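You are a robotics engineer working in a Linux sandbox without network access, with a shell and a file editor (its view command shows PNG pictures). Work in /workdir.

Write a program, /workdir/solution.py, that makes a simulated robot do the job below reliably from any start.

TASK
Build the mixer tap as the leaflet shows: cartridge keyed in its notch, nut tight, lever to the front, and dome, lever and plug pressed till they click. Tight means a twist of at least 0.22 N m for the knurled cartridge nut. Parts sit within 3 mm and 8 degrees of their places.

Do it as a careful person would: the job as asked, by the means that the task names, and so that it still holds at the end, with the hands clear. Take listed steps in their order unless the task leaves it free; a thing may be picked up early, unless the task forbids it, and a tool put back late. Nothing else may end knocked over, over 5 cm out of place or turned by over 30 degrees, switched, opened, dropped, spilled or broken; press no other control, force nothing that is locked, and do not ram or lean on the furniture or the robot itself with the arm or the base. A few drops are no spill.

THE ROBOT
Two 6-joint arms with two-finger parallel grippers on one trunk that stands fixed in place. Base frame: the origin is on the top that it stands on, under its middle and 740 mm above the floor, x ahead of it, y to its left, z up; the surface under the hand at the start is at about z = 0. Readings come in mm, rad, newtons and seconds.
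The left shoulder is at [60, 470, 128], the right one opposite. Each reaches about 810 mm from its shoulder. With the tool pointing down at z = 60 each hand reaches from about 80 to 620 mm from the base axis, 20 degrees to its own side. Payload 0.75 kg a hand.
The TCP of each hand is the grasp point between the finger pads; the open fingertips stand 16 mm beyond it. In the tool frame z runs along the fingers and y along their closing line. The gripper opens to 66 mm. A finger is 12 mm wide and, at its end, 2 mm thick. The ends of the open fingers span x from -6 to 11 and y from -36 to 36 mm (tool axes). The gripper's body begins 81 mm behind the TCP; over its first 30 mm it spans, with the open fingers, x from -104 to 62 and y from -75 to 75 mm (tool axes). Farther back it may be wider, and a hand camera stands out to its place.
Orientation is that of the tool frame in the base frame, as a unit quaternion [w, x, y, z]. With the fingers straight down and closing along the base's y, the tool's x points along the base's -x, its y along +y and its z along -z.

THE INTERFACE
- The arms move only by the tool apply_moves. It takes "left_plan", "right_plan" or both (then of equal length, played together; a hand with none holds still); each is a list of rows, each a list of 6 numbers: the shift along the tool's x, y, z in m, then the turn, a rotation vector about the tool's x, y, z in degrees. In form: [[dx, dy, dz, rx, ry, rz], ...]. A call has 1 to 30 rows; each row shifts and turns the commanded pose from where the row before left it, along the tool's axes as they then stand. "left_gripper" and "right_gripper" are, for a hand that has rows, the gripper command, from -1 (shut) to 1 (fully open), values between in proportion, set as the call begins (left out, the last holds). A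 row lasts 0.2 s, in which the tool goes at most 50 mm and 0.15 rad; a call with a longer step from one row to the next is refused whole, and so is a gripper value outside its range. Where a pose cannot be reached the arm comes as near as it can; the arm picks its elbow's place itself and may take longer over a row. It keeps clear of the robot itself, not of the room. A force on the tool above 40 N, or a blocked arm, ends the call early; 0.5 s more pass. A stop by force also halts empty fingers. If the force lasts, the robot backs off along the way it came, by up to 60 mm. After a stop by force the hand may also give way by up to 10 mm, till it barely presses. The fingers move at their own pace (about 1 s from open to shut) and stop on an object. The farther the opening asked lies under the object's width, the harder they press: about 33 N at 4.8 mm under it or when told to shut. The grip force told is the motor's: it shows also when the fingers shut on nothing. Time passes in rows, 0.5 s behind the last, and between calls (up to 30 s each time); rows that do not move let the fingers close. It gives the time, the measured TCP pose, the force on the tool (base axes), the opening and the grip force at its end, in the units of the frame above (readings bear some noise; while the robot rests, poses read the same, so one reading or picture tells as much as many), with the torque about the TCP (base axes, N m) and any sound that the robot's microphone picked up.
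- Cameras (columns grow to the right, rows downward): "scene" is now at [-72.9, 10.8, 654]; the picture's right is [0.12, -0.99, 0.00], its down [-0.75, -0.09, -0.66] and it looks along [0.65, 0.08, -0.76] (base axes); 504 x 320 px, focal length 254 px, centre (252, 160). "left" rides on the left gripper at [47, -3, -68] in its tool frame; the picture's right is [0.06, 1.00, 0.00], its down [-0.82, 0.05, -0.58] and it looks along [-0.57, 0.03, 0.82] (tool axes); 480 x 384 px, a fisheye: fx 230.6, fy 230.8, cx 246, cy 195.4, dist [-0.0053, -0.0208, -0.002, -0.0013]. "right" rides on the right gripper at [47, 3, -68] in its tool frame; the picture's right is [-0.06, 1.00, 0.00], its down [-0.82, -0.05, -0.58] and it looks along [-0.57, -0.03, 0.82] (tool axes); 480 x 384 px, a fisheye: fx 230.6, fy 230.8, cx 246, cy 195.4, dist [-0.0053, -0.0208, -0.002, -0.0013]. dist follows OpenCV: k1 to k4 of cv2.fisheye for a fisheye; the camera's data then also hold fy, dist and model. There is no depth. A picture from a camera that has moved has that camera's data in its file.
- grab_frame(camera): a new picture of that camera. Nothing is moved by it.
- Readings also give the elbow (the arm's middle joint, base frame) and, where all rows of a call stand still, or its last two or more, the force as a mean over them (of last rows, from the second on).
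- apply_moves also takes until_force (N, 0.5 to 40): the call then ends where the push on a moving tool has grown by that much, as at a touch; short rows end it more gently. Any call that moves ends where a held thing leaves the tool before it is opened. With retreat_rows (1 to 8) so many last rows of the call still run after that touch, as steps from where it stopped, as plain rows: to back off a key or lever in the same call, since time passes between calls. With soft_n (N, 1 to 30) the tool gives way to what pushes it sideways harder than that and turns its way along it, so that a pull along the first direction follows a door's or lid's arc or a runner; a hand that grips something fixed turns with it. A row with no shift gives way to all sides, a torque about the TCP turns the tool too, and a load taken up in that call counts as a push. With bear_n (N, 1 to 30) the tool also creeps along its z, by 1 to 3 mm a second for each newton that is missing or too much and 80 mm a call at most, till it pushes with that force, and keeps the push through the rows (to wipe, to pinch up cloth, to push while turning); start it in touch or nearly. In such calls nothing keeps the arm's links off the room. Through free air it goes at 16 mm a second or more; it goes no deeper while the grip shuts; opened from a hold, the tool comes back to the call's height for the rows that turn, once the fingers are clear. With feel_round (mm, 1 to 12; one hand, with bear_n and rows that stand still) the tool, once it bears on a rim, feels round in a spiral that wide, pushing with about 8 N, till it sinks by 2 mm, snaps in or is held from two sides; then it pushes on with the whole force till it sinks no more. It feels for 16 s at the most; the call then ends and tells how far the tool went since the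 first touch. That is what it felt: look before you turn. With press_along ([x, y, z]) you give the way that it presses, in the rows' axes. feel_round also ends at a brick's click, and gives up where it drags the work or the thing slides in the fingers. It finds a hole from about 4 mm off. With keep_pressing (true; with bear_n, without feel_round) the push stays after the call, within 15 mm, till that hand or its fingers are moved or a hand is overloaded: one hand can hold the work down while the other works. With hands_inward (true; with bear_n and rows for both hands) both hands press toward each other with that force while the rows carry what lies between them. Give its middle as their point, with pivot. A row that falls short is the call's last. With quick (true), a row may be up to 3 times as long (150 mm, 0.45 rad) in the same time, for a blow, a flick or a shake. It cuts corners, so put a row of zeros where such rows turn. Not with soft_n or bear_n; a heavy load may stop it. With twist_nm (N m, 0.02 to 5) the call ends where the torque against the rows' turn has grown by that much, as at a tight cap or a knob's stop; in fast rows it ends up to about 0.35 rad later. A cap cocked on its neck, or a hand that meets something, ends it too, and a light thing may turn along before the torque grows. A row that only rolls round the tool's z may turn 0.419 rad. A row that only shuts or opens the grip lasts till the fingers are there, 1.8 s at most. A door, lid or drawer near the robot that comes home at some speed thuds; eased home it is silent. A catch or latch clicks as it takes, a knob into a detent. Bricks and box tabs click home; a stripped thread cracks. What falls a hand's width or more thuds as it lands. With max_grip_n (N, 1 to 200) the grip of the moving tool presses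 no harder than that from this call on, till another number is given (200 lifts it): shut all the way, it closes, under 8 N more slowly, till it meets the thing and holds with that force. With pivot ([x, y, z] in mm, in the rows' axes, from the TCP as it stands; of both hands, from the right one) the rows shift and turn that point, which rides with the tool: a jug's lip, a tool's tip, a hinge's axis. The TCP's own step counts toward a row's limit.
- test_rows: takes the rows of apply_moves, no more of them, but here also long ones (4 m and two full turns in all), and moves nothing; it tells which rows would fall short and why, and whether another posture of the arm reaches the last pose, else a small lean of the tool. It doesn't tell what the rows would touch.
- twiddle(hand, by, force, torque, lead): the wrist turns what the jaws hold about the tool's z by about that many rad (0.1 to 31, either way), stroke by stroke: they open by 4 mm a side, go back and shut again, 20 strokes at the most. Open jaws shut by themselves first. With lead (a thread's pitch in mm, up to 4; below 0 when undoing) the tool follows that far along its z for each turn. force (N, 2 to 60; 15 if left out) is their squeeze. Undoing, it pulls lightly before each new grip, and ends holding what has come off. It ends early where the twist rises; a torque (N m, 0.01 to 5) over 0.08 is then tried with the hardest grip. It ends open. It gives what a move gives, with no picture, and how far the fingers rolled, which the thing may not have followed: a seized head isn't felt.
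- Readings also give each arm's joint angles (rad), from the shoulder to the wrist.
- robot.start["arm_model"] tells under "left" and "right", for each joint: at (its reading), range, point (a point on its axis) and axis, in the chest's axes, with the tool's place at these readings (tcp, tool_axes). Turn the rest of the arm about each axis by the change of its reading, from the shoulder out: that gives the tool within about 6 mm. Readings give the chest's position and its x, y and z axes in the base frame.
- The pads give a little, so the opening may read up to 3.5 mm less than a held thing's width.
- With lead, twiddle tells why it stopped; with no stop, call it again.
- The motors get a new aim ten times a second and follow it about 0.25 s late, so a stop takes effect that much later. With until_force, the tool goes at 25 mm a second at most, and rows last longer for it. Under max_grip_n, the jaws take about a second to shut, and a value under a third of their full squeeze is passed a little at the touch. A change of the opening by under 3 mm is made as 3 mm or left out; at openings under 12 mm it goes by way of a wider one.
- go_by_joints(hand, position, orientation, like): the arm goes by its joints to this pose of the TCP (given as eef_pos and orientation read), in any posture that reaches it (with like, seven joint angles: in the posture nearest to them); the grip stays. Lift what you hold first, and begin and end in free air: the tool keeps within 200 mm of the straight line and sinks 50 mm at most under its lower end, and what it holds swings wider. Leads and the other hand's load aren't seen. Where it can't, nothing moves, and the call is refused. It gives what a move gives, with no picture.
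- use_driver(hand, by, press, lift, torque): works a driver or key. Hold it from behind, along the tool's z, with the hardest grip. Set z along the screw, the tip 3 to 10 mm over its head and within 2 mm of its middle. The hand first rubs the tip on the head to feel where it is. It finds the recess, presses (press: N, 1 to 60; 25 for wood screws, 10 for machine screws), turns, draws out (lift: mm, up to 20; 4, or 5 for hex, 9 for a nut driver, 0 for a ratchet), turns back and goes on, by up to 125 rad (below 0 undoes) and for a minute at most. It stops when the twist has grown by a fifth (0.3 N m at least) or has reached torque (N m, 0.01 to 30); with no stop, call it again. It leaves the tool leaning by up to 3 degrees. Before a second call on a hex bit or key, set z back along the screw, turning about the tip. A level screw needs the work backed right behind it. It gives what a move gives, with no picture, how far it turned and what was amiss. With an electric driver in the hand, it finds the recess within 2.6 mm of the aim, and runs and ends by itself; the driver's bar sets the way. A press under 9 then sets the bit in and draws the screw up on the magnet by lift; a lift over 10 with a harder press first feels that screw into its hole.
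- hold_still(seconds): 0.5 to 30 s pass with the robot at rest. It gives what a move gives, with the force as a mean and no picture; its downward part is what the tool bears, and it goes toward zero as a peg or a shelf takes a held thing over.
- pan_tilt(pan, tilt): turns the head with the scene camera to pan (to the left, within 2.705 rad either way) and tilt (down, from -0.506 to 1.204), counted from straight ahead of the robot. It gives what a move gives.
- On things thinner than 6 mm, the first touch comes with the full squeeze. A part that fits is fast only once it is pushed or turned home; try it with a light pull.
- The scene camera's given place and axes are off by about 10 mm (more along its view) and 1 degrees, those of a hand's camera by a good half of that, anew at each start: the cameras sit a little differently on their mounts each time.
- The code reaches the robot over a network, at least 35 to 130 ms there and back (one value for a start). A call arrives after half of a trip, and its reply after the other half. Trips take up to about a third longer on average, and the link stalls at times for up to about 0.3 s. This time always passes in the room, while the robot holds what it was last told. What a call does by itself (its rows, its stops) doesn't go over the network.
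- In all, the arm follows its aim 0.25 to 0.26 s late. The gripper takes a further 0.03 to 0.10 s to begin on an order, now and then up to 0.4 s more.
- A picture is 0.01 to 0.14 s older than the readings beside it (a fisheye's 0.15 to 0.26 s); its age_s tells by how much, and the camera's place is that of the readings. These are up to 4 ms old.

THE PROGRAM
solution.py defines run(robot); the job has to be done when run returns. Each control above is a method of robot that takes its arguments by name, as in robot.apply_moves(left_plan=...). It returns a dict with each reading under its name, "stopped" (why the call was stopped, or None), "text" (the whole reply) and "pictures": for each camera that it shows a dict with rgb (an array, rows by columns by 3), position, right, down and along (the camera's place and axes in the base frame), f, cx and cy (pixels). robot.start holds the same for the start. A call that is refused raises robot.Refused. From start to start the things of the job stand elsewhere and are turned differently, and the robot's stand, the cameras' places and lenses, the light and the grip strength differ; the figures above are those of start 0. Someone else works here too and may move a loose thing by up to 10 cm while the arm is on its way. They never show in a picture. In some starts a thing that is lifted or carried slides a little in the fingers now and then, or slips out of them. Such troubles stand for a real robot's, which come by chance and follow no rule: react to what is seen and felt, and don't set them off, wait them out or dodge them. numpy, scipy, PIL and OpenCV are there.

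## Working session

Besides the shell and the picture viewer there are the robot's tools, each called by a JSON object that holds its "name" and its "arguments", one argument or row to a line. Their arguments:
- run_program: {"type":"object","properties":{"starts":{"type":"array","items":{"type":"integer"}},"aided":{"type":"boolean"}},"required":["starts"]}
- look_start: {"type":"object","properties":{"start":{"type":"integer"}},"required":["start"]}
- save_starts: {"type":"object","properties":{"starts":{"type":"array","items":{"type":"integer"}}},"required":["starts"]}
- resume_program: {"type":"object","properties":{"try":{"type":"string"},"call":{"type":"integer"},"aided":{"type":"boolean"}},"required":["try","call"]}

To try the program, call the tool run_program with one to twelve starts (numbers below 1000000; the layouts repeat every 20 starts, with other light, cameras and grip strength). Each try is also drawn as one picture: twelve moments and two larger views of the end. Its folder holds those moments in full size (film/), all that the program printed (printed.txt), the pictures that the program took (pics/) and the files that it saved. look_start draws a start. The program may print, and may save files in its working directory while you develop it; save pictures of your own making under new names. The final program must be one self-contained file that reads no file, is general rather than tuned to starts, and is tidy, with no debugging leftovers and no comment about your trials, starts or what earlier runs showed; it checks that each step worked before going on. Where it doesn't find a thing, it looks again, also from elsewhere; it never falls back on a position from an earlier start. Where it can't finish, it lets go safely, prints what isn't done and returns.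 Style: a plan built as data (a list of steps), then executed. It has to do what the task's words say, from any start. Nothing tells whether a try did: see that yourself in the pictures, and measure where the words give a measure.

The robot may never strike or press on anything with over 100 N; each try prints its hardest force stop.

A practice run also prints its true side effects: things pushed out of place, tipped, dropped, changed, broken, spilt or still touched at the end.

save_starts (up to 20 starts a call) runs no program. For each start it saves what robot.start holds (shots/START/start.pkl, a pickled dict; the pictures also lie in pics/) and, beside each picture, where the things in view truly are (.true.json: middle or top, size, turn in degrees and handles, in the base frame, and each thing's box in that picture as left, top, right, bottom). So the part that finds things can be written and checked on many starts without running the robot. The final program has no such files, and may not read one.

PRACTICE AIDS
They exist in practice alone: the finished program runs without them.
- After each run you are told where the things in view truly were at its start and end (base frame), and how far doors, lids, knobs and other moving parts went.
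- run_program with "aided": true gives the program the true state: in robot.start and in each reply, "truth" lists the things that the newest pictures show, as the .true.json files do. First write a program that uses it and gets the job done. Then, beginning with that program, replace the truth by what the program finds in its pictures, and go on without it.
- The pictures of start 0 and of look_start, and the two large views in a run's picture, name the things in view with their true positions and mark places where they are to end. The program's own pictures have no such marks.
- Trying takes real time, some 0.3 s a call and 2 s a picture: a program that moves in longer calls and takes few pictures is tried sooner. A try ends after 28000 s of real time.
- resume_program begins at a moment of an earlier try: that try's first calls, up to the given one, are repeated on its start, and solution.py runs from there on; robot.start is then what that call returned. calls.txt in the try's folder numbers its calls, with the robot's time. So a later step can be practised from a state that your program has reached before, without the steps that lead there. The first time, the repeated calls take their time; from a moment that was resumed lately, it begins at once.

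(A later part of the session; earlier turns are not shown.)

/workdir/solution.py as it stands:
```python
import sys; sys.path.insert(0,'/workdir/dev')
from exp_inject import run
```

```bash
cd /workdir; for s in 5 8; do echo == $s; grep -E "DROP|TROUBLE|study|turn up|put down|plan |inspect|CHECK" runs/034_start$s/log.txt | cut -c1-220 | head -42; done
```

```text
== 5
[33 42s] CHECKPOINT step0 call 33
[33 42s] plan black ring left cost 3 room [8.88  inf 6.14] side -65 end -1 hand yaw -66 lean 15
[52 74s] DROP black ring [-13.36  64.73 145.8 ]
[53 76s] TROUBLE black ring dropped on purpose
[88 119s]    inspect black ring [ 0.14 -0.12 15.88] tilt 0.2 yaw -0.0 135 0.3 [0.3  0.29 0.26 0.21 0.29 0.3  0.27 0.25 0.24 0.24] | ERR [ 12.1 -85.1  -3.1] tilt 15
[131 226s]    study black ring 3 [-10.73  86.15  18.86] tilt 4 [ 0.31  3.55  0.26 24.03  0.26 18.55  0.26 18.78  0.24 14.72] | ERR [ 1.3  1.1 -6.1] tilt 15
[141 246s]    study black ring 3 [-28.04 -62.73  14.47] tilt 88 [ 0.21 91.82  0.19 88.35  0.16 92.1   0.14 64.47  0.14 68.01] | ERR [ -16.  -147.7  -10.5] tilt 15
[152 273s]    study black ring 3 [-152.38  377.25  -11.89] tilt 71 [ 0.3  70.91  0.24 99.22  0.19 69.81  0.17 52.83  0.17 89.47] | ERR [-140.4  292.2  -36.9] tilt 15
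[166 299s]    study black ring 3 [ 23.83 -38.35  25.29] tilt 18 [ 0.25 17.88  0.24 15.7   0.23 24.78  0.22 18.41  0.2  36.45] | ERR [  35.8 -123.4    0.3] tilt 15
[166 299s] CHECKPOINT found1_9 call 166
[166 299s] TROUBLE black ring the black ring is nowhere to be seen
[208 375s]    study black ring 3 [-9.68 85.32 19.96] tilt 14 [ 0.33 20.89  0.31 20.49  0.3   2.1   0.27 38.26  0.24 22.37] | ERR [ 2.3  0.3 -5. ] tilt 15
[208 375s]    inspect black ring [ 0.59 -0.29 16.03] tilt 0.8 yaw -0.2 129 0.3 [0.29 0.25 0.24 0.21 0.27 0.28 0.27 0.27 0.25 0.23] | ERR [ 12.5 -85.3  -3. ] tilt 15
[214 394s]    study black ring 3 [ 15.01  15.88 112.3 ] tilt 70 [ 0.24 69.59  0.2  67.43  0.18 26.69  0.16 45.61  0.16 26.32] | ERR [ 27.  -69.1  87.3] tilt 15
[255 462s]    study black ring 3 [-10.    84.75  20.25] tilt 16 [ 0.33 21.66  0.32 14.01  0.27 18.58  0.24 12.16  0.24 19.53] | ERR [ 2.  -0.2 -4.7] tilt 15
[264 510s]    study black ring 3 [-22.79 -60.94   8.28] tilt 91 [ 0.25 91.16  0.23 88.77  0.22 73.32  0.16 68.94  0.15 42.85] | ERR [ -10.8 -145.9  -16.7] tilt 15
[271 526s]    study black ring 3 [  57.36 -299.58   17.73] tilt 69 [ 0.28 69.35  0.19 69.9   0.17 86.52  0.16 91.44  0.14 90.97] | ERR [  69.4 -384.6   -7.3] tilt 15
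[281 549s]    study black ring 3 [-272.19   17.75   45.2 ] tilt 94 [ 0.32 92.96  0.32 87.09  0.3  65.96  0.28 64.9   0.26 91.23] | ERR [-260.2  -67.3   20.2] tilt 15
[289 562s]    study black ring 3 [-259.95    3.19   -1.67] tilt 69 [ 0.27 68.74  0.27 88.16  0.25 87.4   0.24 67.38  0.23 90.4 ] | ERR [-248.   -81.8  -26.7] tilt 15
[289 562s] CHECKPOINT found2_9 call 289
[289 562s] TROUBLE black ring the black ring is nowhere to be seen
[323 608s]    inspect black ring [-0.16  0.05 16.15] tilt 0.3 yaw 0.1 143 0.33 [0.32 0.26 0.26 0.21 0.28 0.28 0.26 0.29 0.25 0.23] | ERR [ 11.9 -85.   -2.8] tilt 15
[332 638s]    study black ring 3 [ 17.92  13.7  104.88] tilt 70 [ 0.22 68.86  0.2  28.69  0.18 25.07  0.17 45.08  0.16 88.54] | ERR [ 29.9 -71.3  79.9] tilt 15
[374 732s]    study black ring 3 [-9.77 85.28 19.42] tilt 13 [ 0.35 13.12  0.35 20.23  0.33 17.66  0.32  6.44  0.32 30.54] | ERR [ 2.2  0.3 -5.6] tilt 15
[380 744s]    study black ring 3 [-249.61   -1.84   42.84] tilt 66 [ 0.29 66.17  0.28 65.56  0.26 91.23  0.25 69.93  0.25 49.03] | ERR [-237.6  -86.8   17.8] tilt 15
[394 768s]    study black ring 3 [  3.23 -55.98   2.63] tilt 71 [ 0.39 80.22  0.39 76.35  0.33 92.31  0.28 73.34  0.27 15.17] | ERR [  15.2 -141.   -22.4] tilt 15
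[394 768s] CHECKPOINT found3_9 call 394
[394 768s] TROUBLE black ring there is no way to take the black ring
[440 849s]    study black ring 3 [-10.07  84.54  19.31] tilt 14 [ 0.34 21.82  0.33  0.82  0.27 39.34  0.24 30.69  0.23 23.96] | ERR [ 1.9 -0.5 -5.7] tilt 15
[440 849s]    inspect black ring [-0.18  0.02 74.42] tilt 1.6 yaw 0.0 123 0.3 [0.29 0.27 0.25 0.21 0.3  0.28 0.27 0.27 0.24 0.22] | ERR [ 11.9 -85.1  55.4] tilt 15
[446 869s]    study black ring 3 [ 14.86  15.26 111.72] tilt 69 [ 0.24 69.23  0.21 31.81  0.2  25.54  0.17 48.5   0.17 67.72] | ERR [ 26.9 -69.7  86.7] tilt 15
[489 944s]    study black ring 3 [-12.06  85.48  24.48] tilt 14 [ 0.45 14.33  0.36  8.75  0.35 16.43  0.33 20.54  0.25 38.16] | ERR [-0.1  0.5 -0.5] tilt 15
[489 944s] CHECKPOINT found4_9 call 489
[489 944s] plan black ring left cost 18 room [3.25  inf 2.94] side -95 end 29 hand yaw -103 lean 15
[521 982s]    inspect black ring [ 0.14 -0.26 21.33] tilt 0.3 yaw 29.1 31 0.52 [0.5  0.38 0.39 0.25 0.33 0.34 0.24 0.31 0.25 0.22] | ERR [ 0.1 -0.2 -2.7] tilt 0
[521 982s] CHECKPOINT step1 call 521
[521 982s] plan white ring left cost 2 room [8.96  inf 4.88] side -45 end -21 hand yaw -45 lean 15
[537 999s] DROP white ring [ 35.2  122.4  145.69]
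[538 1000s] TROUBLE white ring dropped on purpose
[582 1070s]    study white ring 3 [ 37.72 124.51  14.91] tilt 0 [0.63 0.42 0.63 0.48 0.62 0.46 0.62 0.46 0.62 0.35] | ERR [-0.3  0.5 -0.1] tilt 0
[582 1070s] CHECKPOINT found1_8 call 582
[582 1070s] plan white ring left cost 10 room [7.72  inf 1.5 ] side -55 end -11 hand yaw -60 lean 15
== 8
[33 42s] CHECKPOINT step0 call 33
[33 42s] plan black ring left cost 2 room [8.94  inf 7.33] side -65 end 0 hand yaw -66 lean 15
[53 74s] DROP black ring [-11.82  56.2  145.8 ]
[54 76s] TROUBLE black ring dropped on purpose
[101 149s]    study black ring 3 [ 23.43 112.76  17.81] tilt 1 [ 0.63  1.46  0.35 28.61  0.33 28.41  0.33 21.29  0.33 24.4 ] | ERR [ 0.4 -0.2 -0.2] tilt 180
[101 149s] CHECKPOINT found1_9 call 101
[101 149s] plan black ring left cost 4 room [9.43  inf 1.51] side -55 end -10 hand yaw -61 lean 15
[131 179s]    inspect black ring [ 0.41  0.48 24.62] tilt 0.9 yaw -9.7 28 0.46 [0.44 0.43 0.34 0.23 0.31 0.26 0.21 0.21 0.24 0.24] | ERR [0.4 0.6 0.6] tilt 180
[131 179s] CHECKPOINT step1 call 131
[131 179s] plan white ring left cost 3 room [8.69  inf 5.09] side -45 end -20 hand yaw -45 lean 15
[147 196s] DROP white ring [ 23.29  79.94 145.64]
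[148 198s] TROUBLE white ring dropped on purpose
[193 269s]    study white ring 3 [23.23 87.7  22.37] tilt 14 [ 0.63 14.26  0.63 14.05  0.63 14.33  0.63 14.18  0.59 15.94] | ERR [ 0.2 -0.3  0.4] tilt 14
[193 269s] CHECKPOINT found1_8 call 193
[193 269s] plan white ring left cost 7 room [8.21  inf 1.94] side -85 end 20 hand yaw -82 lean 15
[225 304s]    inspect white ring [-0.42  1.04 39.56] tilt 2.0 yaw 20.4 45 0.77 [0.71 0.73 0.35 0.28 0.31 0.22 0.22 0.27 0.25] | ERR [-0.5  1.1  3.6] tilt 0
[225 304s] CHECKPOINT step2 call 225
[225 304s] plan spout left cost 7 room [10.44  4.42 38.22] side 125 end 165 hand yaw -145 lean 15
[245 327s] DROP spout [  0.92   0.56 145.59]
[246 328s] TROUBLE spout dropped on purpose
[283 373s]    inspect spout [ 0.15  0.56 37.24] tilt 1.7 yaw 150.5 237 0.35 [0.35 0.25 0.25 0.26 0.2  0.17 0.16 0.16 0.19] | ERR [-12.6 111.2  45.8] tilt 106 dyaw -4
[283 373s]    inspect spout [ 0.2   0.42 36.84] tilt 1.3 yaw 166.7 235 0.35 [0.34 0.25 0.22 0.25 0.2  0.18 0.16 0.14 0.15] | ERR [-20.   92.8  44.6] tilt 106 dyaw 13
[283 373s]    inspect spout [ 0.21  0.51 37.13] tilt 1.7 yaw -177.7 239 0.36 [0.36 0.25 0.23 0.26 0.22 0.18 0.16 0.13 0.15] | ERR [-21.8  73.5  44.4] tilt 106 dyaw 28
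[283 373s]    inspect spout [ 0.26  0.27 36.41] tilt 0.9 yaw -163.1 244 0.36 [0.36 0.26 0.21 0.2  0.21 0.17 0.15 0.16 0.17] | ERR [-18.8  56.   43.3] tilt 106 dyaw 43
[325 488s]    study spout 2 [238.03 240.97  14.68] tilt 114 [  0.35 115.71   0.31 103.87   0.31 132.5    0.28 158.91   0.26  68.49] | ERR [297.9 304.8 -91.4] tilt 106 dyaw 134
[334 509s]    study spout 3 [-23.73 -41.17   9.13] tilt 90 [ 0.3  88.35  0.26 93.99  0.26 93.53  0.25 61.52  0.23 88.19] | ERR [ 39.2  53.7 -95.4] tilt 106 dyaw -153
[339 531s]    study spout 1 [244.92 129.24 -19.54] tilt 66 [  0.32  67.07   0.3  109.22   0.3  115.36   0.28  22.71   0.27 136.96] | ERR [ 279.6  249.8 -111.5] tilt 106 dyaw -40
[339 531s] CHECKPOINT found1_7 call 339
[339 531s] TROUBLE spout the spout is nowhere to be seen
[373 574s]    inspect spout [ 0.23 -0.04 38.91] tilt 0.8 yaw 147.8 209 0.31 [0.31 0.29 0.23 0.25 0.2  0.18 0.17 0.17 0.2 ] | ERR [-10.4 115.   46.9] tilt 106 dyaw -6
[373 574s]    inspect spout [ 0.26  0.02 38.8 ] tilt 0.5 yaw 167.9 213 0.32 [0.32 0.31 0.22 0.24 0.2  0.19 0.15 0.2  0.18] | ERR [-19.9  92.2  46.6] tilt 106 dyaw 14
[373 574s]    inspect spout [ 0.18  0.02 38.99] tilt 0.7 yaw -176.4 213 0.33 [0.33 0.31 0.25 0.23 0.21 0.19 0.16 0.15 0.17] | ERR [-21.2  72.8  47.4] tilt 106 dyaw 30
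[373 574s]    inspect spout [ 0.27 -0.06 39.13] tilt 0.3 yaw -163.8 215 0.33 [0.33 0.31 0.23 0.26 0.19 0.17 0.14 0.14 0.19] | ERR [-18.8  57.4  46.9] tilt 106 dyaw 42
[382 618s]    study spout 3 [-15.84   7.04 124.32] tilt 117 [  0.26 116.6    0.26  46.38   0.25  83.53   0.23  63.62   0.23 118.07] | ERR [55.3 16.6 71.7] tilt 106 dyaw 121
[419 705s]    study spout 1 [238.18 131.97  13.1 ] tilt 72 [  0.35  72.31   0.35  65.29   0.32  24.84   0.29 108.86   0.26  26.9 ] | ERR [275.  246.1 -83.7] tilt 106 dyaw -37
[428 723s]    study spout 3 [-77.94 -41.13  -3.05] tilt 89 [  0.23  86.38   0.21  95.46   0.19 113.78   0.19 112.4    0.19 137.71] | ERR [ 19.7  54.3 -89.4] tilt 106 dyaw -153
[440 755s]    study spout 3 [238.84 195.57  13.66] tilt 91 [  0.33 104.22   0.3   65.38   0.27 109.81   0.26  71.85   0.23  64.24] | ERR [304.7 274.9 -92.4] tilt 106 dyaw -50
[440 755s] CHECKPOINT found2_7 call 440
[440 755s] TROUBLE spout the spout is nowhere to be seen
[474 801s]    inspect spout [ 0.19  0.47 37.52] tilt 1.8 yaw 147.4 228 0.34 [0.34 0.26 0.23 0.24 0.21 0.17 0.18 0.18 0.19] | ERR [-10.3 114.4  46.6] tilt 106 dyaw -7
[474 801s]    inspect spout [ 0.19  0.4  37.31] tilt 1.6 yaw 167.4 222 0.34 [0.33 0.26 0.23 0.25 0.2  0.17 0.15 0.18 0.19] | ERR [-20.   91.7  45.4] tilt 106 dyaw 13
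[474 801s]    inspect spout [ 0.09  0.32 37.96] tilt 1.3 yaw -176.6 208 0.32 [0.32 0.27 0.26 0.22 0.21 0.19 0.15 0.15 0.16] | ERR [-21.6  72.2  45.7] tilt 106 dyaw 29
```

```bash
cd /workdir; ls; wc -l src/*; ls dev; cat dev/stub.sh dev/build.sh dev/final.py
```

```text
dev
old
pics
runs
shots
solution.py
src
start0
  121 src/a_geom.py
  182 src/b_view.py
  320 src/c_arm.py
   47 src/d_parts.py
  287 src/e_kinds.py
  319 src/f_job.py
  500 src/g_build.py
    7 src/head.txt
 1783 total
V0.pkl
__pycache__
acc.py
ba.py
ba1.pkl
ba1.py
ba2.py
build.sh
cam.py
core.py
det.py
ed.py
edge.py
err1.py
exp_drop.py
exp_inject.py
final.py
finger.pkl
fingerfit.py
fingerfit2.py
fitc.py
harness.py
kin.py
kq.py
lfit.py
lib0.py
lost.py
mg.py
mont.py
mv.py
plot.py
prep.py
rectv.py
reg0.pkl
reg0.py
sets.py
shape.py
starts.pkl
stub.sh
t0.py
t1.py
vv.py
#!/bin/bash
cd /workdir; bash dev/build.sh
printf "import sys; sys.path.insert(0,'/workdir/dev')\nfrom core import run\n" > solution.py
#!/bin/bash
cd /workdir
(echo "from harness import Spy, save"; cat src/[a-z]_*.py) > dev/core.py
python -m pyflakes dev/core.py 2>/dev/null; python -c "import sys;sys.path.insert(0,'dev');import core"
import re,glob,sys
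src=open('/workdir/src/head.txt').read()+''.join(open(f).read() for f in sorted(glob.glob('/workdir/src/[a-z]_*.py')))
src='\n'.join(l for l in src.split('\n') if not l.rstrip().endswith('#dev'))
src=src.replace('def look(self, arm, tag=""):','def look(self, arm):')
src=re.sub(r'self\.look\((\w+), "[^"]*"(?: \+ [\w.]+)?\)',r'self.look(\1)',src)
src=re.sub(r'\n\n\n+(    \S)',r'\n\n\1',src)
open(sys.argv[1] if len(sys.argv)>1 else '/workdir/solution.py','w').write(src)
```

```bash
cd /workdir; cat src/head.txt src/a_geom.py src/b_view.py src/c_arm.py
```

```text
"""Builds the mixer tap on its board with two soft arms and their hand cameras.

The board is found in the scene picture. Every picture of a hand's camera is fitted to the
board's edges, which tells where that hand truly is; parts are found by fitting their
outlines. PLAN lists the parts in the leaflet's order. Each is taken, lined up with the tap's
axis, lowered, made fast and looked at again; after a mishap the board is surveyed anew.
"""
from collections import namedtuple
from contextlib import suppress
from itertools import product

import cv2
import numpy as np

UP = np.array([0.0, 0.0, 1.0])


class Trouble(Exception):
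    """A step did not work out as planned."""


class Stuck(Trouble):
    """A part is on the tap but does not go home."""


# ------------------------------------------------------------------ geometry
# Poses are 4 x 4 matrices in mm. Unless said otherwise they are given in the board
# frame: origin on the table under the tap body, x to the back, y to the left, z up.

def unit(v):
    return v / (np.linalg.norm(v, axis=-1, keepdims=True) + 1e-12)


def wrap(degrees):
    return (degrees + 180) % 360 - 180


def rotation(degrees):
    return cv2.Rodrigues(np.radians(np.asarray(degrees, float)))[0]


def rotation_vector(R):
    skew = np.array([R[2, 1] - R[1, 2], R[0, 2] - R[2, 0], R[1, 0] - R[0, 1]]) / 2
    sine, cosine = np.linalg.norm(skew), (np.trace(R) - 1) / 2
    if cosine < -0.99:
        return np.degrees(cv2.Rodrigues(np.ascontiguousarray(R))[0].ravel())
    return unit(skew) * np.degrees(np.arctan2(sine, cosine))


def pose(place=(0, 0, 0), turn=(0, 0, 0)):
    T = np.eye(4)
    T[:3, :3] = turn if np.ndim(turn) == 2 else rotation(turn)
    T[:3, 3] = place
    return T


def upright(x, y, z, yaw=0.0):
    return pose((x, y, z), (0, 0, yaw))


def hand_pose(place, yaw, lean):
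    """Fingers down and leaning towards yaw, the way that the hand's camera looks."""
    return pose(place, rotation((0, 0, yaw)) @ rotation((0, -lean, 0)) @ np.diag([-1.0, 1, -1]))


def inverse(T):
    return pose(-T[:3, :3].T @ T[:3, 3], T[:3, :3].T)


def carry(T, points):
    """Points moved by a pose, or by each of an array of poses."""
    shift = T[:3, 3] if T.ndim == 2 else T[:, None, :3, 3]
    return np.asarray(points, float) @ np.swapaxes(T[..., :3, :3], -1, -2) + shift


def nudged(T, step):
    """T shifted by step[:3] (mm) and turned about its own origin by step[3:] (degrees)."""
    return pose(T[:3, 3] + step[:3], rotation(step[3:]) @ T[:3, :3])


def raised(T, height):
    return pose(T[:3, 3] + UP * height, T[:3, :3])


def drawn_back(tool, distance):
    """The tool moved upwards as far as it can without a shift along its closing line."""
    return pose(tool[:3, 3] + distance * unit(UP - tool[:3, 1] * tool[2, 1]), tool[:3, :3])


def angle_between(a, b):
    return np.degrees(np.arccos(np.clip(a @ b, -1, 1)))


def turned_towards(a, b, degrees):
    """The rotation that turns the direction a that far towards b."""
    return rotation(unit(np.cross(a, b) + [1e-9, 0, 0]) * degrees)


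def difference(A, B):
    """The step that nudges B into A."""
    return np.r_[A[:3, 3] - B[:3, 3], rotation_vector(A[:3, :3] @ B[:3, :3].T)]


def yaw_of(T):
    return np.degrees(np.arctan2(T[1, 0], T[0, 0]))


def tilt_of(T):
    return angle_between(T[:3, 2], UP)


def heading(degrees):
    a = np.radians(degrees)
    return np.stack([np.cos(a), np.sin(a), 0 * a], -1)


def grid(*axes):
    return np.stack(np.meshgrid(*axes, indexing="ij"), -1).reshape(-1, len(axes))


def span(half, step):
    return np.arange(-(half // step), half // step + 1) * step


def slopes(function, size):
    """Value and Jacobian at zero of a function of a vector."""
    value = function(np.zeros(size))
    return value, np.stack([function(1e-3 * e) - value for e in np.eye(size)], -1) / 1e-3


# ------------------------------------------------------------------ outlines
# An outline is an array of edge samples. Each row holds a point, the edge's direction,
# the direction across the edge, and how the colour changes in that direction.

LIGHTER = np.full(3, 0.58)
WARMER = np.array([1.06, 0.0, -1.06])
REDDER = np.array([1.2, -1.2, 0.0])
BESIDE_WHITE = np.array([0.2, -0.4, -1.0])
PLAINER = np.array([-0.4, 0.3, 1.1])
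DARKER, COOLER, CHANGED = -LIGHTER, -WARMER, np.zeros(3)


def line(a, b, across, change, count):
    a, b = np.array(a, float), np.array(b, float)
    points = a + (b - a) * ((np.arange(count) + 0.5) / count)[:, None]
    return np.hstack([points, np.tile(np.r_[unit(b - a), across, change], (count, 1))])


def circle(radius, z, change, count, start=0.0, end=360.0):
    out = heading(start + (end - start) * (np.arange(count) + 0.5) / count)
    return np.hstack([radius * out + z * UP, np.cross(UP, out), out, np.tile(change, (count, 1))])


def sides(radius, low, high, change, count, eye):
    """The two edges of an upright cylinder as seen from eye."""
    towards = np.degrees(np.arctan2(eye[1], eye[0]))
    half = np.degrees(np.arccos(min(radius / (np.hypot(*eye[:2]) + 1e-9), 1)))
    return np.vstack([line(radius * out + low * UP, radius * out + high * UP, out, change, count)
                      for out in heading(np.array([towards - half, towards + half]))])


def placed(T, outline):
    """An outline moved by a pose, or by each of an array of poses."""
    points, turn = carry(T, outline[:, :3]), np.swapaxes(T[..., :3, :3], -1, -2)
    return np.concatenate([points, outline[:, 3:6] @ turn, outline[:, 6:9] @ turn, outline[:, 9:] + 0 * points], -1)


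def drum(radius, low, high):
    """Corner points of a cylinder."""
    rim = radius * heading(np.arange(0.0, 360, 15))
    return np.vstack([rim + low * UP, rim + high * UP])


# ------------------------------------------------------------------ pictures

def pick(image, pixels):
    """Image values at an array of pixel places; zero outside the image."""
    flat = pixels.reshape(-1, 2).astype(np.float32)
    count = len(flat)
    flat = np.vstack([flat, np.zeros((1024 - count % 1024, 2), np.float32)]).reshape(-1, 1024, 2)
    values = cv2.remap(image, flat, None, cv2.INTER_LINEAR)
    return values.reshape(-1, *image.shape[2:])[:count].reshape(pixels.shape[:-1] + image.shape[2:])


def response(step, change):
    """How strongly colour steps go the way that an outline expects."""
    return np.where(np.any(change, -1), (step * change).sum(-1), 0.6 * np.linalg.norm(step, axis=-1))


class View:
    """A picture, its lens, the camera's pose and the pixels that nothing hides."""

    def __init__(self, picture):
        self.rgb = cv2.GaussianBlur(np.asarray(picture["rgb"], np.float32), (0, 0), 0.6)
        self.focal = np.array([picture["f"], picture.get("fy", picture["f"])])
        self.centre = np.array([picture["cx"], picture["cy"]]) - 0.5
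        self.fisheye = picture.get("dist")
        axes = np.array([picture["right"], picture["down"], picture["along"]]).T
        left, _, right = np.linalg.svd(axes)
        self.camera = pose(picture["position"], left @ right)
        self.blurred, self.white, self.registered = {}, self.rgb.mean((0, 1)) + 4, False
        rows, columns = np.indices(self.rgb.shape[:2])
        self.clear = np.zeros(rows.shape, np.float32)
        self.clear[3:-3, 3:-3] = 1
        if self.fisheye is not None:
            self.clear[np.hypot(columns - self.centre[0], rows - self.centre[1]) > self.focal[0]] = 0

    def pixels(self, points):
        """Pixel places of points that are given in the camera's frame."""
        off_axis = np.hypot(points[..., 0], points[..., 1]) + 1e-9
        angle = np.minimum(np.arctan2(off_axis, points[..., 2]), 1.5)
        if self.fisheye is None:
            radius = np.tan(angle)
        else:
            radius = angle * np.polyval([*self.fisheye[::-1], 1], angle * angle)
        return points[..., :2] * (radius / off_axis)[..., None] * self.focal + self.centre

    def seen(self, points):
        return self.pixels(carry(inverse(self.camera), points))

    def without(self, solids):
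        """The mask of clear pixels, less those that the given convex solids cover."""
        clear = self.clear.copy()
        for corners in solids:
            ahead = carry(inverse(self.camera), corners)
            ahead = ahead[ahead[:, 2] > 0]
            if len(ahead) > 2:
                cv2.fillConvexPoly(clear, cv2.convexHull(self.pixels(ahead).round().astype(np.int32)), 0)
        return clear

    def balance(self, points, clear):
        """Take the usual colour at these points as the measure of all colours."""
        places = self.seen(points)
        places = places[pick(clear, places) > 0.99]
        if len(places):
            self.white = np.median(pick(self.rgb, places), 0) + 4

    def tinted(self, colours, tint):
        """Which colours lie within the bounds tint."""
        shades = np.log((colours + 4) / self.white) @ [[1 / 3, 1, -0.5], [1 / 3, 0, 1], [1 / 3, -1, -0.5]]
        return ((shades > np.min(tint, 1)) & (shades < np.max(tint, 1))).all(-1)

    def project(self, outline):
        """Pixel places and outward normals of an outline given in the camera's frame."""
        points = outline[..., :3]
        places = self.pixels(points)
        along = unit(self.pixels(points + 0.1 * outline[..., 3:6]) - places)
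        normals = np.stack([along[..., 1], -along[..., 0]], -1)
        across = self.pixels(points + 0.1 * outline[..., 6:9]) - places
        return places, normals * np.sign((normals * across).sum(-1, keepdims=True))

    def match(self, outline, reach, clear):
        """For each sample: the best edge within reach pixels, its normal, whether there is
        one, and whether the sample is in sight."""
        places, normals = self.project(outline)
        offsets = span(reach + 2.5, 0.5)
        colours = pick(self.rgb, places[:, None] + offsets[:, None] * normals[:, None])
        steps, offsets = colours[:, 4:] - colours[:, :-4], offsets[2:-2]
        strength = response(steps, outline[:, None, 9:])
        peaks = (strength >= np.roll(strength, 1, 1)) & (strength > np.roll(strength, -1, 1))
        peaks &= (np.abs(offsets) <= reach + 0.5) & (strength > 9)
        best = (peaks * np.minimum(strength, 70) * np.exp(-(offsets / reach) ** 2)).argmax(1)
        # Colour is blurrier than brightness, so the whole step tells the edge's exact place.
        size = np.linalg.norm(steps, axis=-1)
        near = np.abs(offsets - offsets[best][:, None]) <= 1
        top, rows = np.clip((size * near).argmax(1), 1, len(offsets) - 2), np.arange(len(best))
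        before, at, after = size[rows, top - 1], size[rows, top], size[rows, top + 1]
        fine = np.clip((before - after) / np.minimum(before - 2 * at + after, -1e-6), -1, 1) / 4
        edges = places + (offsets[top] + fine)[:, None] * normals
        in_sight = pick(clear, places) > 0.99
        return edges, normals, peaks.any(1) & in_sight & (pick(clear, edges) > 0.99), in_sight

    def rate(self, outlines, blur, clear):
        """Edge support, from 0 to 1, for each of many outlines given in the camera's frame."""
        places, normals = self.project(outlines)
        if blur not in self.blurred:
            self.blurred[blur] = cv2.GaussianBlur(self.rgb, (0, 0), blur)
        soft = self.blurred[blur]
        steps = pick(soft, places + blur * normals) - pick(soft, places - blur * normals)
        weights = pick(clear, places)
        support = np.clip(response(steps, outlines[..., 9:]) / 25, -0.3, 1)
        return (support * weights).sum(-1) / (weights.sum(-1) + 0.2 * weights.shape[-1] + 1)


Fit = namedtuple("Fit", "values spread hits share")


def fit_edges(sights, spread, reaches, start=None, noise=1.0):
    """Find the parameters that lay outlines on the edges in pictures.

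    A sight is a view, its mask of clear pixels, and a function from the parameters to an
    outline in its camera's frame. The parameters lie around zero with covariance spread."""
    prior = np.linalg.inv(spread)
    values = np.zeros(len(spread)) if start is None else np.array(start, float)
    for reach in reaches:
        matches = [view.match(outline_at(values), reach, clear) for view, clear, outline_at in sights]
        edges, normals, found, in_sight = map(np.concatenate, zip(*matches))

        def misses(step):
            places = [view.pixels(outline_at(values + step)[:, :3]) for view, _, outline_at in sights]
            return ((np.vstack(places) - edges) * normals).sum(1)

        miss, slope = slopes(misses, len(values))
        for _ in range(4):
            weights = found / (1 + (3 * miss / reach) ** 2) / (noise * max(1, reach / 3)) ** 2
            information = slope.T @ (slope * weights[:, None]) + prior
            step = -np.linalg.solve(information, slope.T @ (weights * miss) + prior @ values)
            values, miss = values + step, miss + slope @ step
    hits = (found * np.exp(-miss ** 2)).sum()
    return Fit(values, np.linalg.inv(information), hits, hits / max(in_sight.sum(), 1))


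# ------------------------------------------------------------------ the arms

JOINTS = [0, 1, 3, 4, 5, 6]
OPEN = 66.0
LEAST_ELBOW = 0.62
# How far (rad) a joint trails its command: by friction, and for each metre of the hand's
# lever about it by friction under load and by sag.
FRICTION = np.array([2.4, 6.3, 5.8, 2.8, 3.8, 2.8]) / 1000
LOAD_FRICTION = np.array([0.0, 26, 0, 0, 0, 0]) / 1000
SAG = np.array([0.0, 44, 21, 42, 25, 0]) / 1000
MOST_DRIFT = np.array([5.0, 5, 9, 1.5, 1.5, 1.5])
STIFFNESS = np.array([150.0, 190, 370, 55, 140, 20])  # N m per rad
# Outline of a finger as its camera sees it, in the tool frame with the hand shut.
FINGER = np.array([[-20.0, 5.2, -36.1], [-1.3, -0.1, 14.9], [8.55, 0.35, 16.1], [15.5, 18.05, -21.1]])
FINGER_ROOT = np.array([[25.0, 20, -30], [30, 45, -35], [30, 120, -40], [20, 120, -100],
                        [-45, 60, -110], [-38, 9, -85]])
# Scatter of the errors of an arm: joint zeros, its stand, the camera's mount, and the rest.
ARM_ERRORS = np.r_[1.5, 1.5, 1.5, 3, 3, 3, 15, 15, 2, [0.8] * 3, [0.3] * 3, [0.35] * 3, [0.12] * 3]


def finger_points(points, width):
    return [(points + [0, width / 2, 0]) * [1, side, 1] for side in (1, -1)]


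def finger_outline(width):
    """The edges of both fingers in the tool frame."""
    edges = []
    for corners in finger_points(FINGER, width):
        for a, b, count in zip(corners, corners[1:], (24, 5, 20)):
            across = np.cross(b - a, [47, 0, -68] - a) * -np.sign(corners[0, 1])
            edges.append(line(a, b, unit(across), LIGHTER, count))
    return np.vstack(edges)


class Arm:
    """One arm: kinematics, calibration against the board, and friction-aware moves."""

    def __init__(self, robot, side):
        self.robot, self.side = robot, side
        model, chest = robot.start["arm_model"][side], np.array(robot.start["chest position"])
        self.rest = np.array(model["at"])[JOINTS]
        self.limits = np.array(model["range"])[JOINTS] + [0.08, -0.08]
        self.limits[2, 0] = LEAST_ELBOW
        self.pivots = np.array(model["point"])[JOINTS] + chest
        self.axes = unit(np.array(model["axis"])[JOINTS])
        left, _, right = np.linalg.svd(np.array(model["tool_axes"]).T)
        self.tool_at_rest = pose(model["tcp"] + chest, left @ right)
        self.from_base = np.eye(4)
        self.errors, self.spread = np.zeros(len(ARM_ERRORS)), np.diag(ARM_ERRORS ** 2)
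        self.snaps, self.load, self.lost = 0, None, False
        self.read(robot.start)
        self.mount = inverse(self.chain(self.joints)[0]) @ View(robot.start["pictures"][side]).camera
        self.command = self.joints.copy()
        self.drift, self.drive, self.last_look = np.zeros(6), np.zeros(6), None

    # -- kinematics

    def chain(self, joints):
        """The tool's pose in the base frame by the motors, and its Jacobian (mm, degrees)."""
        T, pivots, axes = np.eye(4), [], []
        for pivot, axis, angle in zip(self.pivots, self.axes, joints - self.rest):
            pivots.append(carry(T, pivot))
            axes.append(T[:3, :3] @ axis)
            turn = rotation(axis * np.degrees(angle))
            T = T @ pose(pivot - turn @ pivot, turn)
        T, axes = T @ self.tool_at_rest, np.array(axes)
        return T, np.vstack([np.cross(axes, T[:3, 3] - pivots).T, np.degrees(axes).T])

    def tool(self, joints=None, errors=None):
        """Where the tool truly is."""
        joints = self.joints if joints is None else joints
        errors = self.errors if errors is None else errors
        T = self.from_base @ self.chain(joints + np.radians(errors[:6]))[0]
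        return nudged(T, errors[15:] + np.r_[errors[6:9], 0, 0, 0])

    def camera(self, errors=None):
        errors = self.errors if errors is None else errors
        return self.tool(errors=errors) @ nudged(self.mount, errors[9:15])

    def solve(self, target, roll=None):
        """Joint readings that bring the tool to target, or None. The elbow is up; the
        wrist's roll is the one nearest to roll."""
        shifted = nudged(target, -self.errors[15:] - np.r_[self.errors[6:9], 0, 0, 0])
        goal = inverse(self.from_base) @ shifted
        shoulder, elbow, wrist = self.pivots[[1, 2, 4]]
        centre = carry(goal, carry(inverse(self.tool_at_rest), wrist))
        upper, fore, distance = np.linalg.norm([elbow - shoulder, wrist - elbow, centre - shoulder], axis=1)
        if not abs(upper - fore) + 50 < distance < upper + fore - 2:
            return None

        def angle(axis, a, b):
            a, b = a - axis * (a @ axis), b - axis * (b @ axis)
            return np.arctan2(np.cross(a, b) @ axis, a @ b)

        def turn(joint, by):
            return rotation(self.axes[joint] * np.degrees(by))

        bend = np.arccos((distance ** 2 - upper ** 2 - fore ** 2) / (2 * upper * fore))
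        step = np.zeros(6)
        step[0] = angle(self.axes[0], wrist - shoulder, centre - shoulder)
        step[2] = bend - angle(self.axes[2], elbow - shoulder, wrist - elbow)
        folded = elbow - shoulder + turn(2, step[2]) @ (wrist - elbow)
        step[1] = angle(self.axes[1], folded, turn(0, -step[0]) @ (centre - shoulder))
        rest = (turn(0, step[0]) @ turn(1, step[1]) @ turn(2, step[2])).T @ goal[:3, :3] \
            @ self.tool_at_rest[:3, :3].T
        pointing = rest @ self.axes[5]
        step[3] = angle(self.axes[3], self.axes[5], pointing)
        step[4] = angle(self.axes[4], self.axes[5], turn(3, -step[3]) @ pointing)
        step[5] = angle(self.axes[5], self.axes[4], turn(4, -step[4]) @ turn(3, -step[3]) @ rest @ self.axes[4])
        joints = self.rest + step
        T, slope = self.chain(joints)
        joints += np.linalg.solve(slope, difference(goal, T)) - np.radians(self.errors[:6])
        joints[5] = np.radians(wrap(np.degrees(joints[5] - (roll or 0)))) + (roll or 0)
        inside = (joints > self.limits[:, 0]) & (joints < self.limits[:, 1])
        return joints if inside.all() and abs(joints[3]) < 1.5 and joints[4] > 0.3 else None

    # -- readings

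    def read(self, reply):
        """Take in a reply. The tool's place is read more finely than the joints are."""
        joints = np.array(reply[self.side + "_joint angles"])[JOINTS]
        T, slope = self.chain(joints)
        slope, miss = slope[:3], reply[self.side + "_eef_pos"] - T[:3, 3]
        self.joints = joints + np.linalg.solve(slope.T @ slope + 200 ** 2 * np.eye(6), slope.T @ miss)
        self.width = reply[self.side + "_width"]
        force = reply.get(self.side + "_mean force", reply[self.side + "_ft_force"])
        self.force = self.from_base[:3, :3] @ force
        self.listen(reply)
        self.reply = reply

    def listen(self, reply):
        self.snaps += any(line.startswith("heard") and "snap" in line for line in reply["text"].splitlines())

    # -- moving

    def play(self, commands, rests=0, **options):
        """Send the motors through a list of joint commands. Tells whether all were played."""
        rows, ends = [], []
        for goal in commands:
            start = ends[-1] if ends else self.command
            step = difference(self.chain(goal)[0], self.chain(start)[0])
            count = int(max(np.linalg.norm(step[:3]) / 32, np.linalg.norm(step[3:]) / 7,
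                            np.abs(goal - start).max() / 0.125)) + 1
            for joints in np.linspace(start, goal, count + 1)[1:]:
                before = self.chain(ends[-1] if ends else self.command)[0]
                row = inverse(before) @ self.chain(joints)[0]
                rows.append([*(row[:3, 3] / 1000), *rotation_vector(row[:3, :3])])
                ends.append(joints)
        rows += [[0.0] * 6] * rests
        ends += [ends[-1] if ends else self.command] * rests
        for first in range(0, len(rows), 30):
            batch = [[float(v) for v in row] for row in rows[first:first + 30]]
            self.read(self.robot.apply_moves(**{self.side + "_plan": batch}, **options))
            if self.reply["stopped"] or "measured one" in self.reply["text"]:
                self.command = self.joints.copy()
                if self.load is not None and "left the tool" in self.reply["text"]:
                    self.lost = True
                    raise Trouble(f"the {self.load.name} has slipped out of the hand")
                return False
            self.command = ends[first + len(batch) - 1]
        return True

    def command_for(self, joints, motion):
        """The command under which the arm, moving that way, comes to rest at joints."""
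        slope = self.chain(joints)[1]
        lever = slope[2] / 1000
        self.drive = np.clip(motion / 0.0012 + 0.7 * self.drive * (LOAD_FRICTION > 0), -1, 1)
        friction = self.drive * (FRICTION + LOAD_FRICTION * np.abs(lever))
        return joints + friction + SAG * lever + np.linalg.solve(slope, self.drift)

    def spare_shoulder(self, joints):
        """The shoulder is imprecise when it reverses: let the others make up for a small step."""
        step = joints[1] - self.joints[1]
        if abs(step) > 0.006 or step * self.drive[1] > 0:
            return joints
        slope = self.chain(joints)[1] * np.array([[1, 1, 1, 0.5, 0.5, 0.5]]).T
        others = np.linalg.lstsq(np.delete(slope, 1, 1), slope[:, 1] * step, rcond=None)[0]
        return joints + np.insert(others, 1, -step)

    def follow(self, path, free=True, **options):
        """Move through a list of joint readings. In free air, what is missed at the end
        corrects the next commands."""
        if len(path) == 1:
            path = [self.spare_shoulder(path[0])]
        goal, commands = self.chain(path[-1])[0], []
        self.drift *= 0.4 + 0.6 * np.exp(-np.linalg.norm(goal[:3, 3] - self.chain(self.joints)[0][:3, 3]) / 60)
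        for before, joints in zip([self.joints, *path], path):
            motion = joints - before
            if np.abs(motion).max() > (0.15 if commands else 0.03):
                commands.append(self.command_for(before + 0.2 * motion, motion))
            commands.append(self.command_for(joints, motion))
        if not self.play(commands, rests=1, **options):
            return False
        if free:
            miss = difference(goal, self.chain(self.joints)[0])
            self.drift = np.clip(self.drift + 0.7 * miss, -MOST_DRIFT, MOST_DRIFT)
        return True

    def line_to(self, target):
        """Joint readings along the straight way to target."""
        start, path = self.tool(), [self.joints]
        step = difference(target, start)
        count = int(max(np.linalg.norm(step[:3]) / 20, np.linalg.norm(step[3:]) / 6)) + 1
        for k in range(count):
            joints = self.solve(nudged(start, step * (k + 1) / count), path[-1][5])
            if joints is not None:
                path.append(joints)
        if joints is None:
            raise Trouble("a pose is out of reach")
        return path[1:]

    def go(self, target, within=None, **options):
        """Move straight to target; with within, correct till the tool is that near (mm)."""
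        for _ in range(5):
            if not self.follow(self.line_to(target), **options):
                return False
            miss = difference(target, self.tool())
            if within is None or np.linalg.norm(miss * [1, 1, 0.7, 0.7, 0.7, 0.3]) < within:
                break
        return True

    def push(self, target, force, point):
        """Head for target while pushing straight down through point with force (N)."""
        joints = self.line_to(target)[-1]
        T, slope = self.chain(joints)
        lever = self.from_base[:3, :3].T @ (point - target[:3, 3])
        sinking = -(slope[2] + np.cross(np.radians(slope[3:]).T, lever)[:, 2]) / 1000
        goal = self.command_for(joints, joints - self.joints) + force * sinking / STIFFNESS
        return self.play(np.linspace(self.command, goal, 3)[1:], rests=2)

    def anchor(self):
        """Rows are steps from the commanded pose, which a stop leaves unknown: set it anew."""
        self.drift, self.drive = np.zeros(6), np.zeros(6)
        self.command = self.command_for(self.joints, np.zeros(6))
        T = self.chain(self.command)[0]
        turn = np.radians(rotation_vector(T[:3, :3]))
        half = np.linalg.norm(turn) / 2
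        self.read(self.robot.go_by_joints(
            hand=self.side, position=T[:3, 3].tolist(), like=list(self.reply[self.side + "_joint angles"]),
            orientation=np.r_[np.cos(half), np.sin(half) * unit(turn)].tolist()))

    def set_grip(self, width, **options):
        self.play([], rests=1, **{self.side + "_gripper": float(np.clip(2 * width / OPEN - 1, -1, 1))}, **options)

    # -- seeing

    def snap(self):
        """A picture from the hand's camera with the fingers masked out."""
        reply = self.robot.grab_frame(camera=self.side)
        self.listen(reply)
        view = View(reply["pictures"][self.side])
        view.camera = self.camera()
        to_camera = inverse(nudged(self.mount, self.errors[9:15]))
        for corners in finger_points(np.vstack([FINGER, FINGER_ROOT]), self.width):
            border = np.linspace(corners, np.roll(corners, -1, 0), 12, axis=1).reshape(-1, 3)
            border = [view.pixels(carry(to_camera, border)).round().astype(np.int32)]
            cv2.fillPoly(view.clear, border, 0)
            cv2.polylines(view.clear, border, True, 0, 5)
        return view

    def find_mount(self, pictures):
        """Find the camera's true place on the hand from (picture, opening) pairs."""
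        spread, total = np.diag([5.0, 5, 5, 0.5, 0.5, 0.5]) ** 2, np.zeros(6)
        for number, (picture, width) in enumerate(pictures):
            view, fingers = View(picture), finger_outline(width)

            def outline_at(step):
                return placed(inverse(nudged(self.mount, total + step)), fingers)

            start = np.zeros(6)
            if number == 0:
                shifts = grid(*[span(16, 1.6)] * 3)
                points = outline_at(start)[:, :3] - (shifts @ self.mount[:3, :3])[:, None]
                places, normals = view.pixels(points), view.project(outline_at(start))[1]
                dark = cv2.GaussianBlur((view.rgb.mean(2) < 75).astype(np.float32), (0, 0), 2)
                contrast = pick(dark, places - 3 * normals) - pick(dark, places + 3 * normals)
                start[:3] = shifts[contrast.mean(1).argmax()]
            fit = fit_edges([(view, view.clear, outline_at)], spread, (6, 4, 3, 2, 2), start, noise=0.4)
            if fit.share < 0.5:
                raise Trouble(f"the {self.side} camera does not see its fingers")
            total, spread = total + fit.values, fit.spread
        self.mount = nudged(self.mount, total)

    def register(self, view, outline, solids):
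        """Fit the camera's pose to an outline of known things and learn the arm's errors."""
        here = self.tool()
        if self.last_look is not None:
            keep = np.exp(-np.linalg.norm(difference(here, self.last_look) * [1, 1, 1, 3, 3, 2]) / 150)
            fade = np.r_[np.ones(15), np.full(6, keep)]
            self.errors = self.errors * fade
            self.spread = self.spread * np.outer(fade, fade) + np.diag((1 - fade ** 2 * 0.97 ** (fade < 1)) * ARM_ERRORS ** 2)
        expected = view.camera = self.camera()
        _, slope = slopes(lambda step: difference(self.camera(self.errors + step), expected), len(self.errors))
        spread = slope @ self.spread @ slope.T

        def outline_at(step):
            return placed(inverse(nudged(expected, step)), outline)

        start = np.zeros(6)
        if self.last_look is None:
            turns = np.pad(grid(*[span(10, 1.7)] * 3), ((0, 0), (3, 0)))
            support = view.rate(np.array([outline_at(turn)[::2] for turn in turns]), 4, view.clear)
            fits = [fit_edges([(view, view.clear, outline_at)], spread, (16, 12, 8, 6, 4, 3, 2), turns[k])
                    for k in np.argsort(-support)[:12]]
            start = max(fits, key=lambda fit: fit.hits).values
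            view.camera = nudged(expected, start)
        doubt = np.sqrt(np.trace(spread[:3, :3]) + 12 * np.trace(spread[3:, 3:]))
        reaches = (8, 6, 4, 3, 2, 2) if doubt > 3 else (4, 3, 2, 2)
        fit = fit_edges([(view, view.without(solids), outline_at)], spread, reaches, start, noise=1.5)
        if fit.share < 0.35 or fit.hits < (60 if self.last_look is None else 12):
            view.camera = expected
            return False
        gain = self.spread @ slope.T @ np.linalg.inv(spread)
        self.errors = self.errors + gain @ fit.values
        self.spread = self.spread - gain @ (spread - fit.spread) @ gain.T
        self.last_look, view.camera = here, self.camera()
        view.fit_info = fit  #dev
        return True
```

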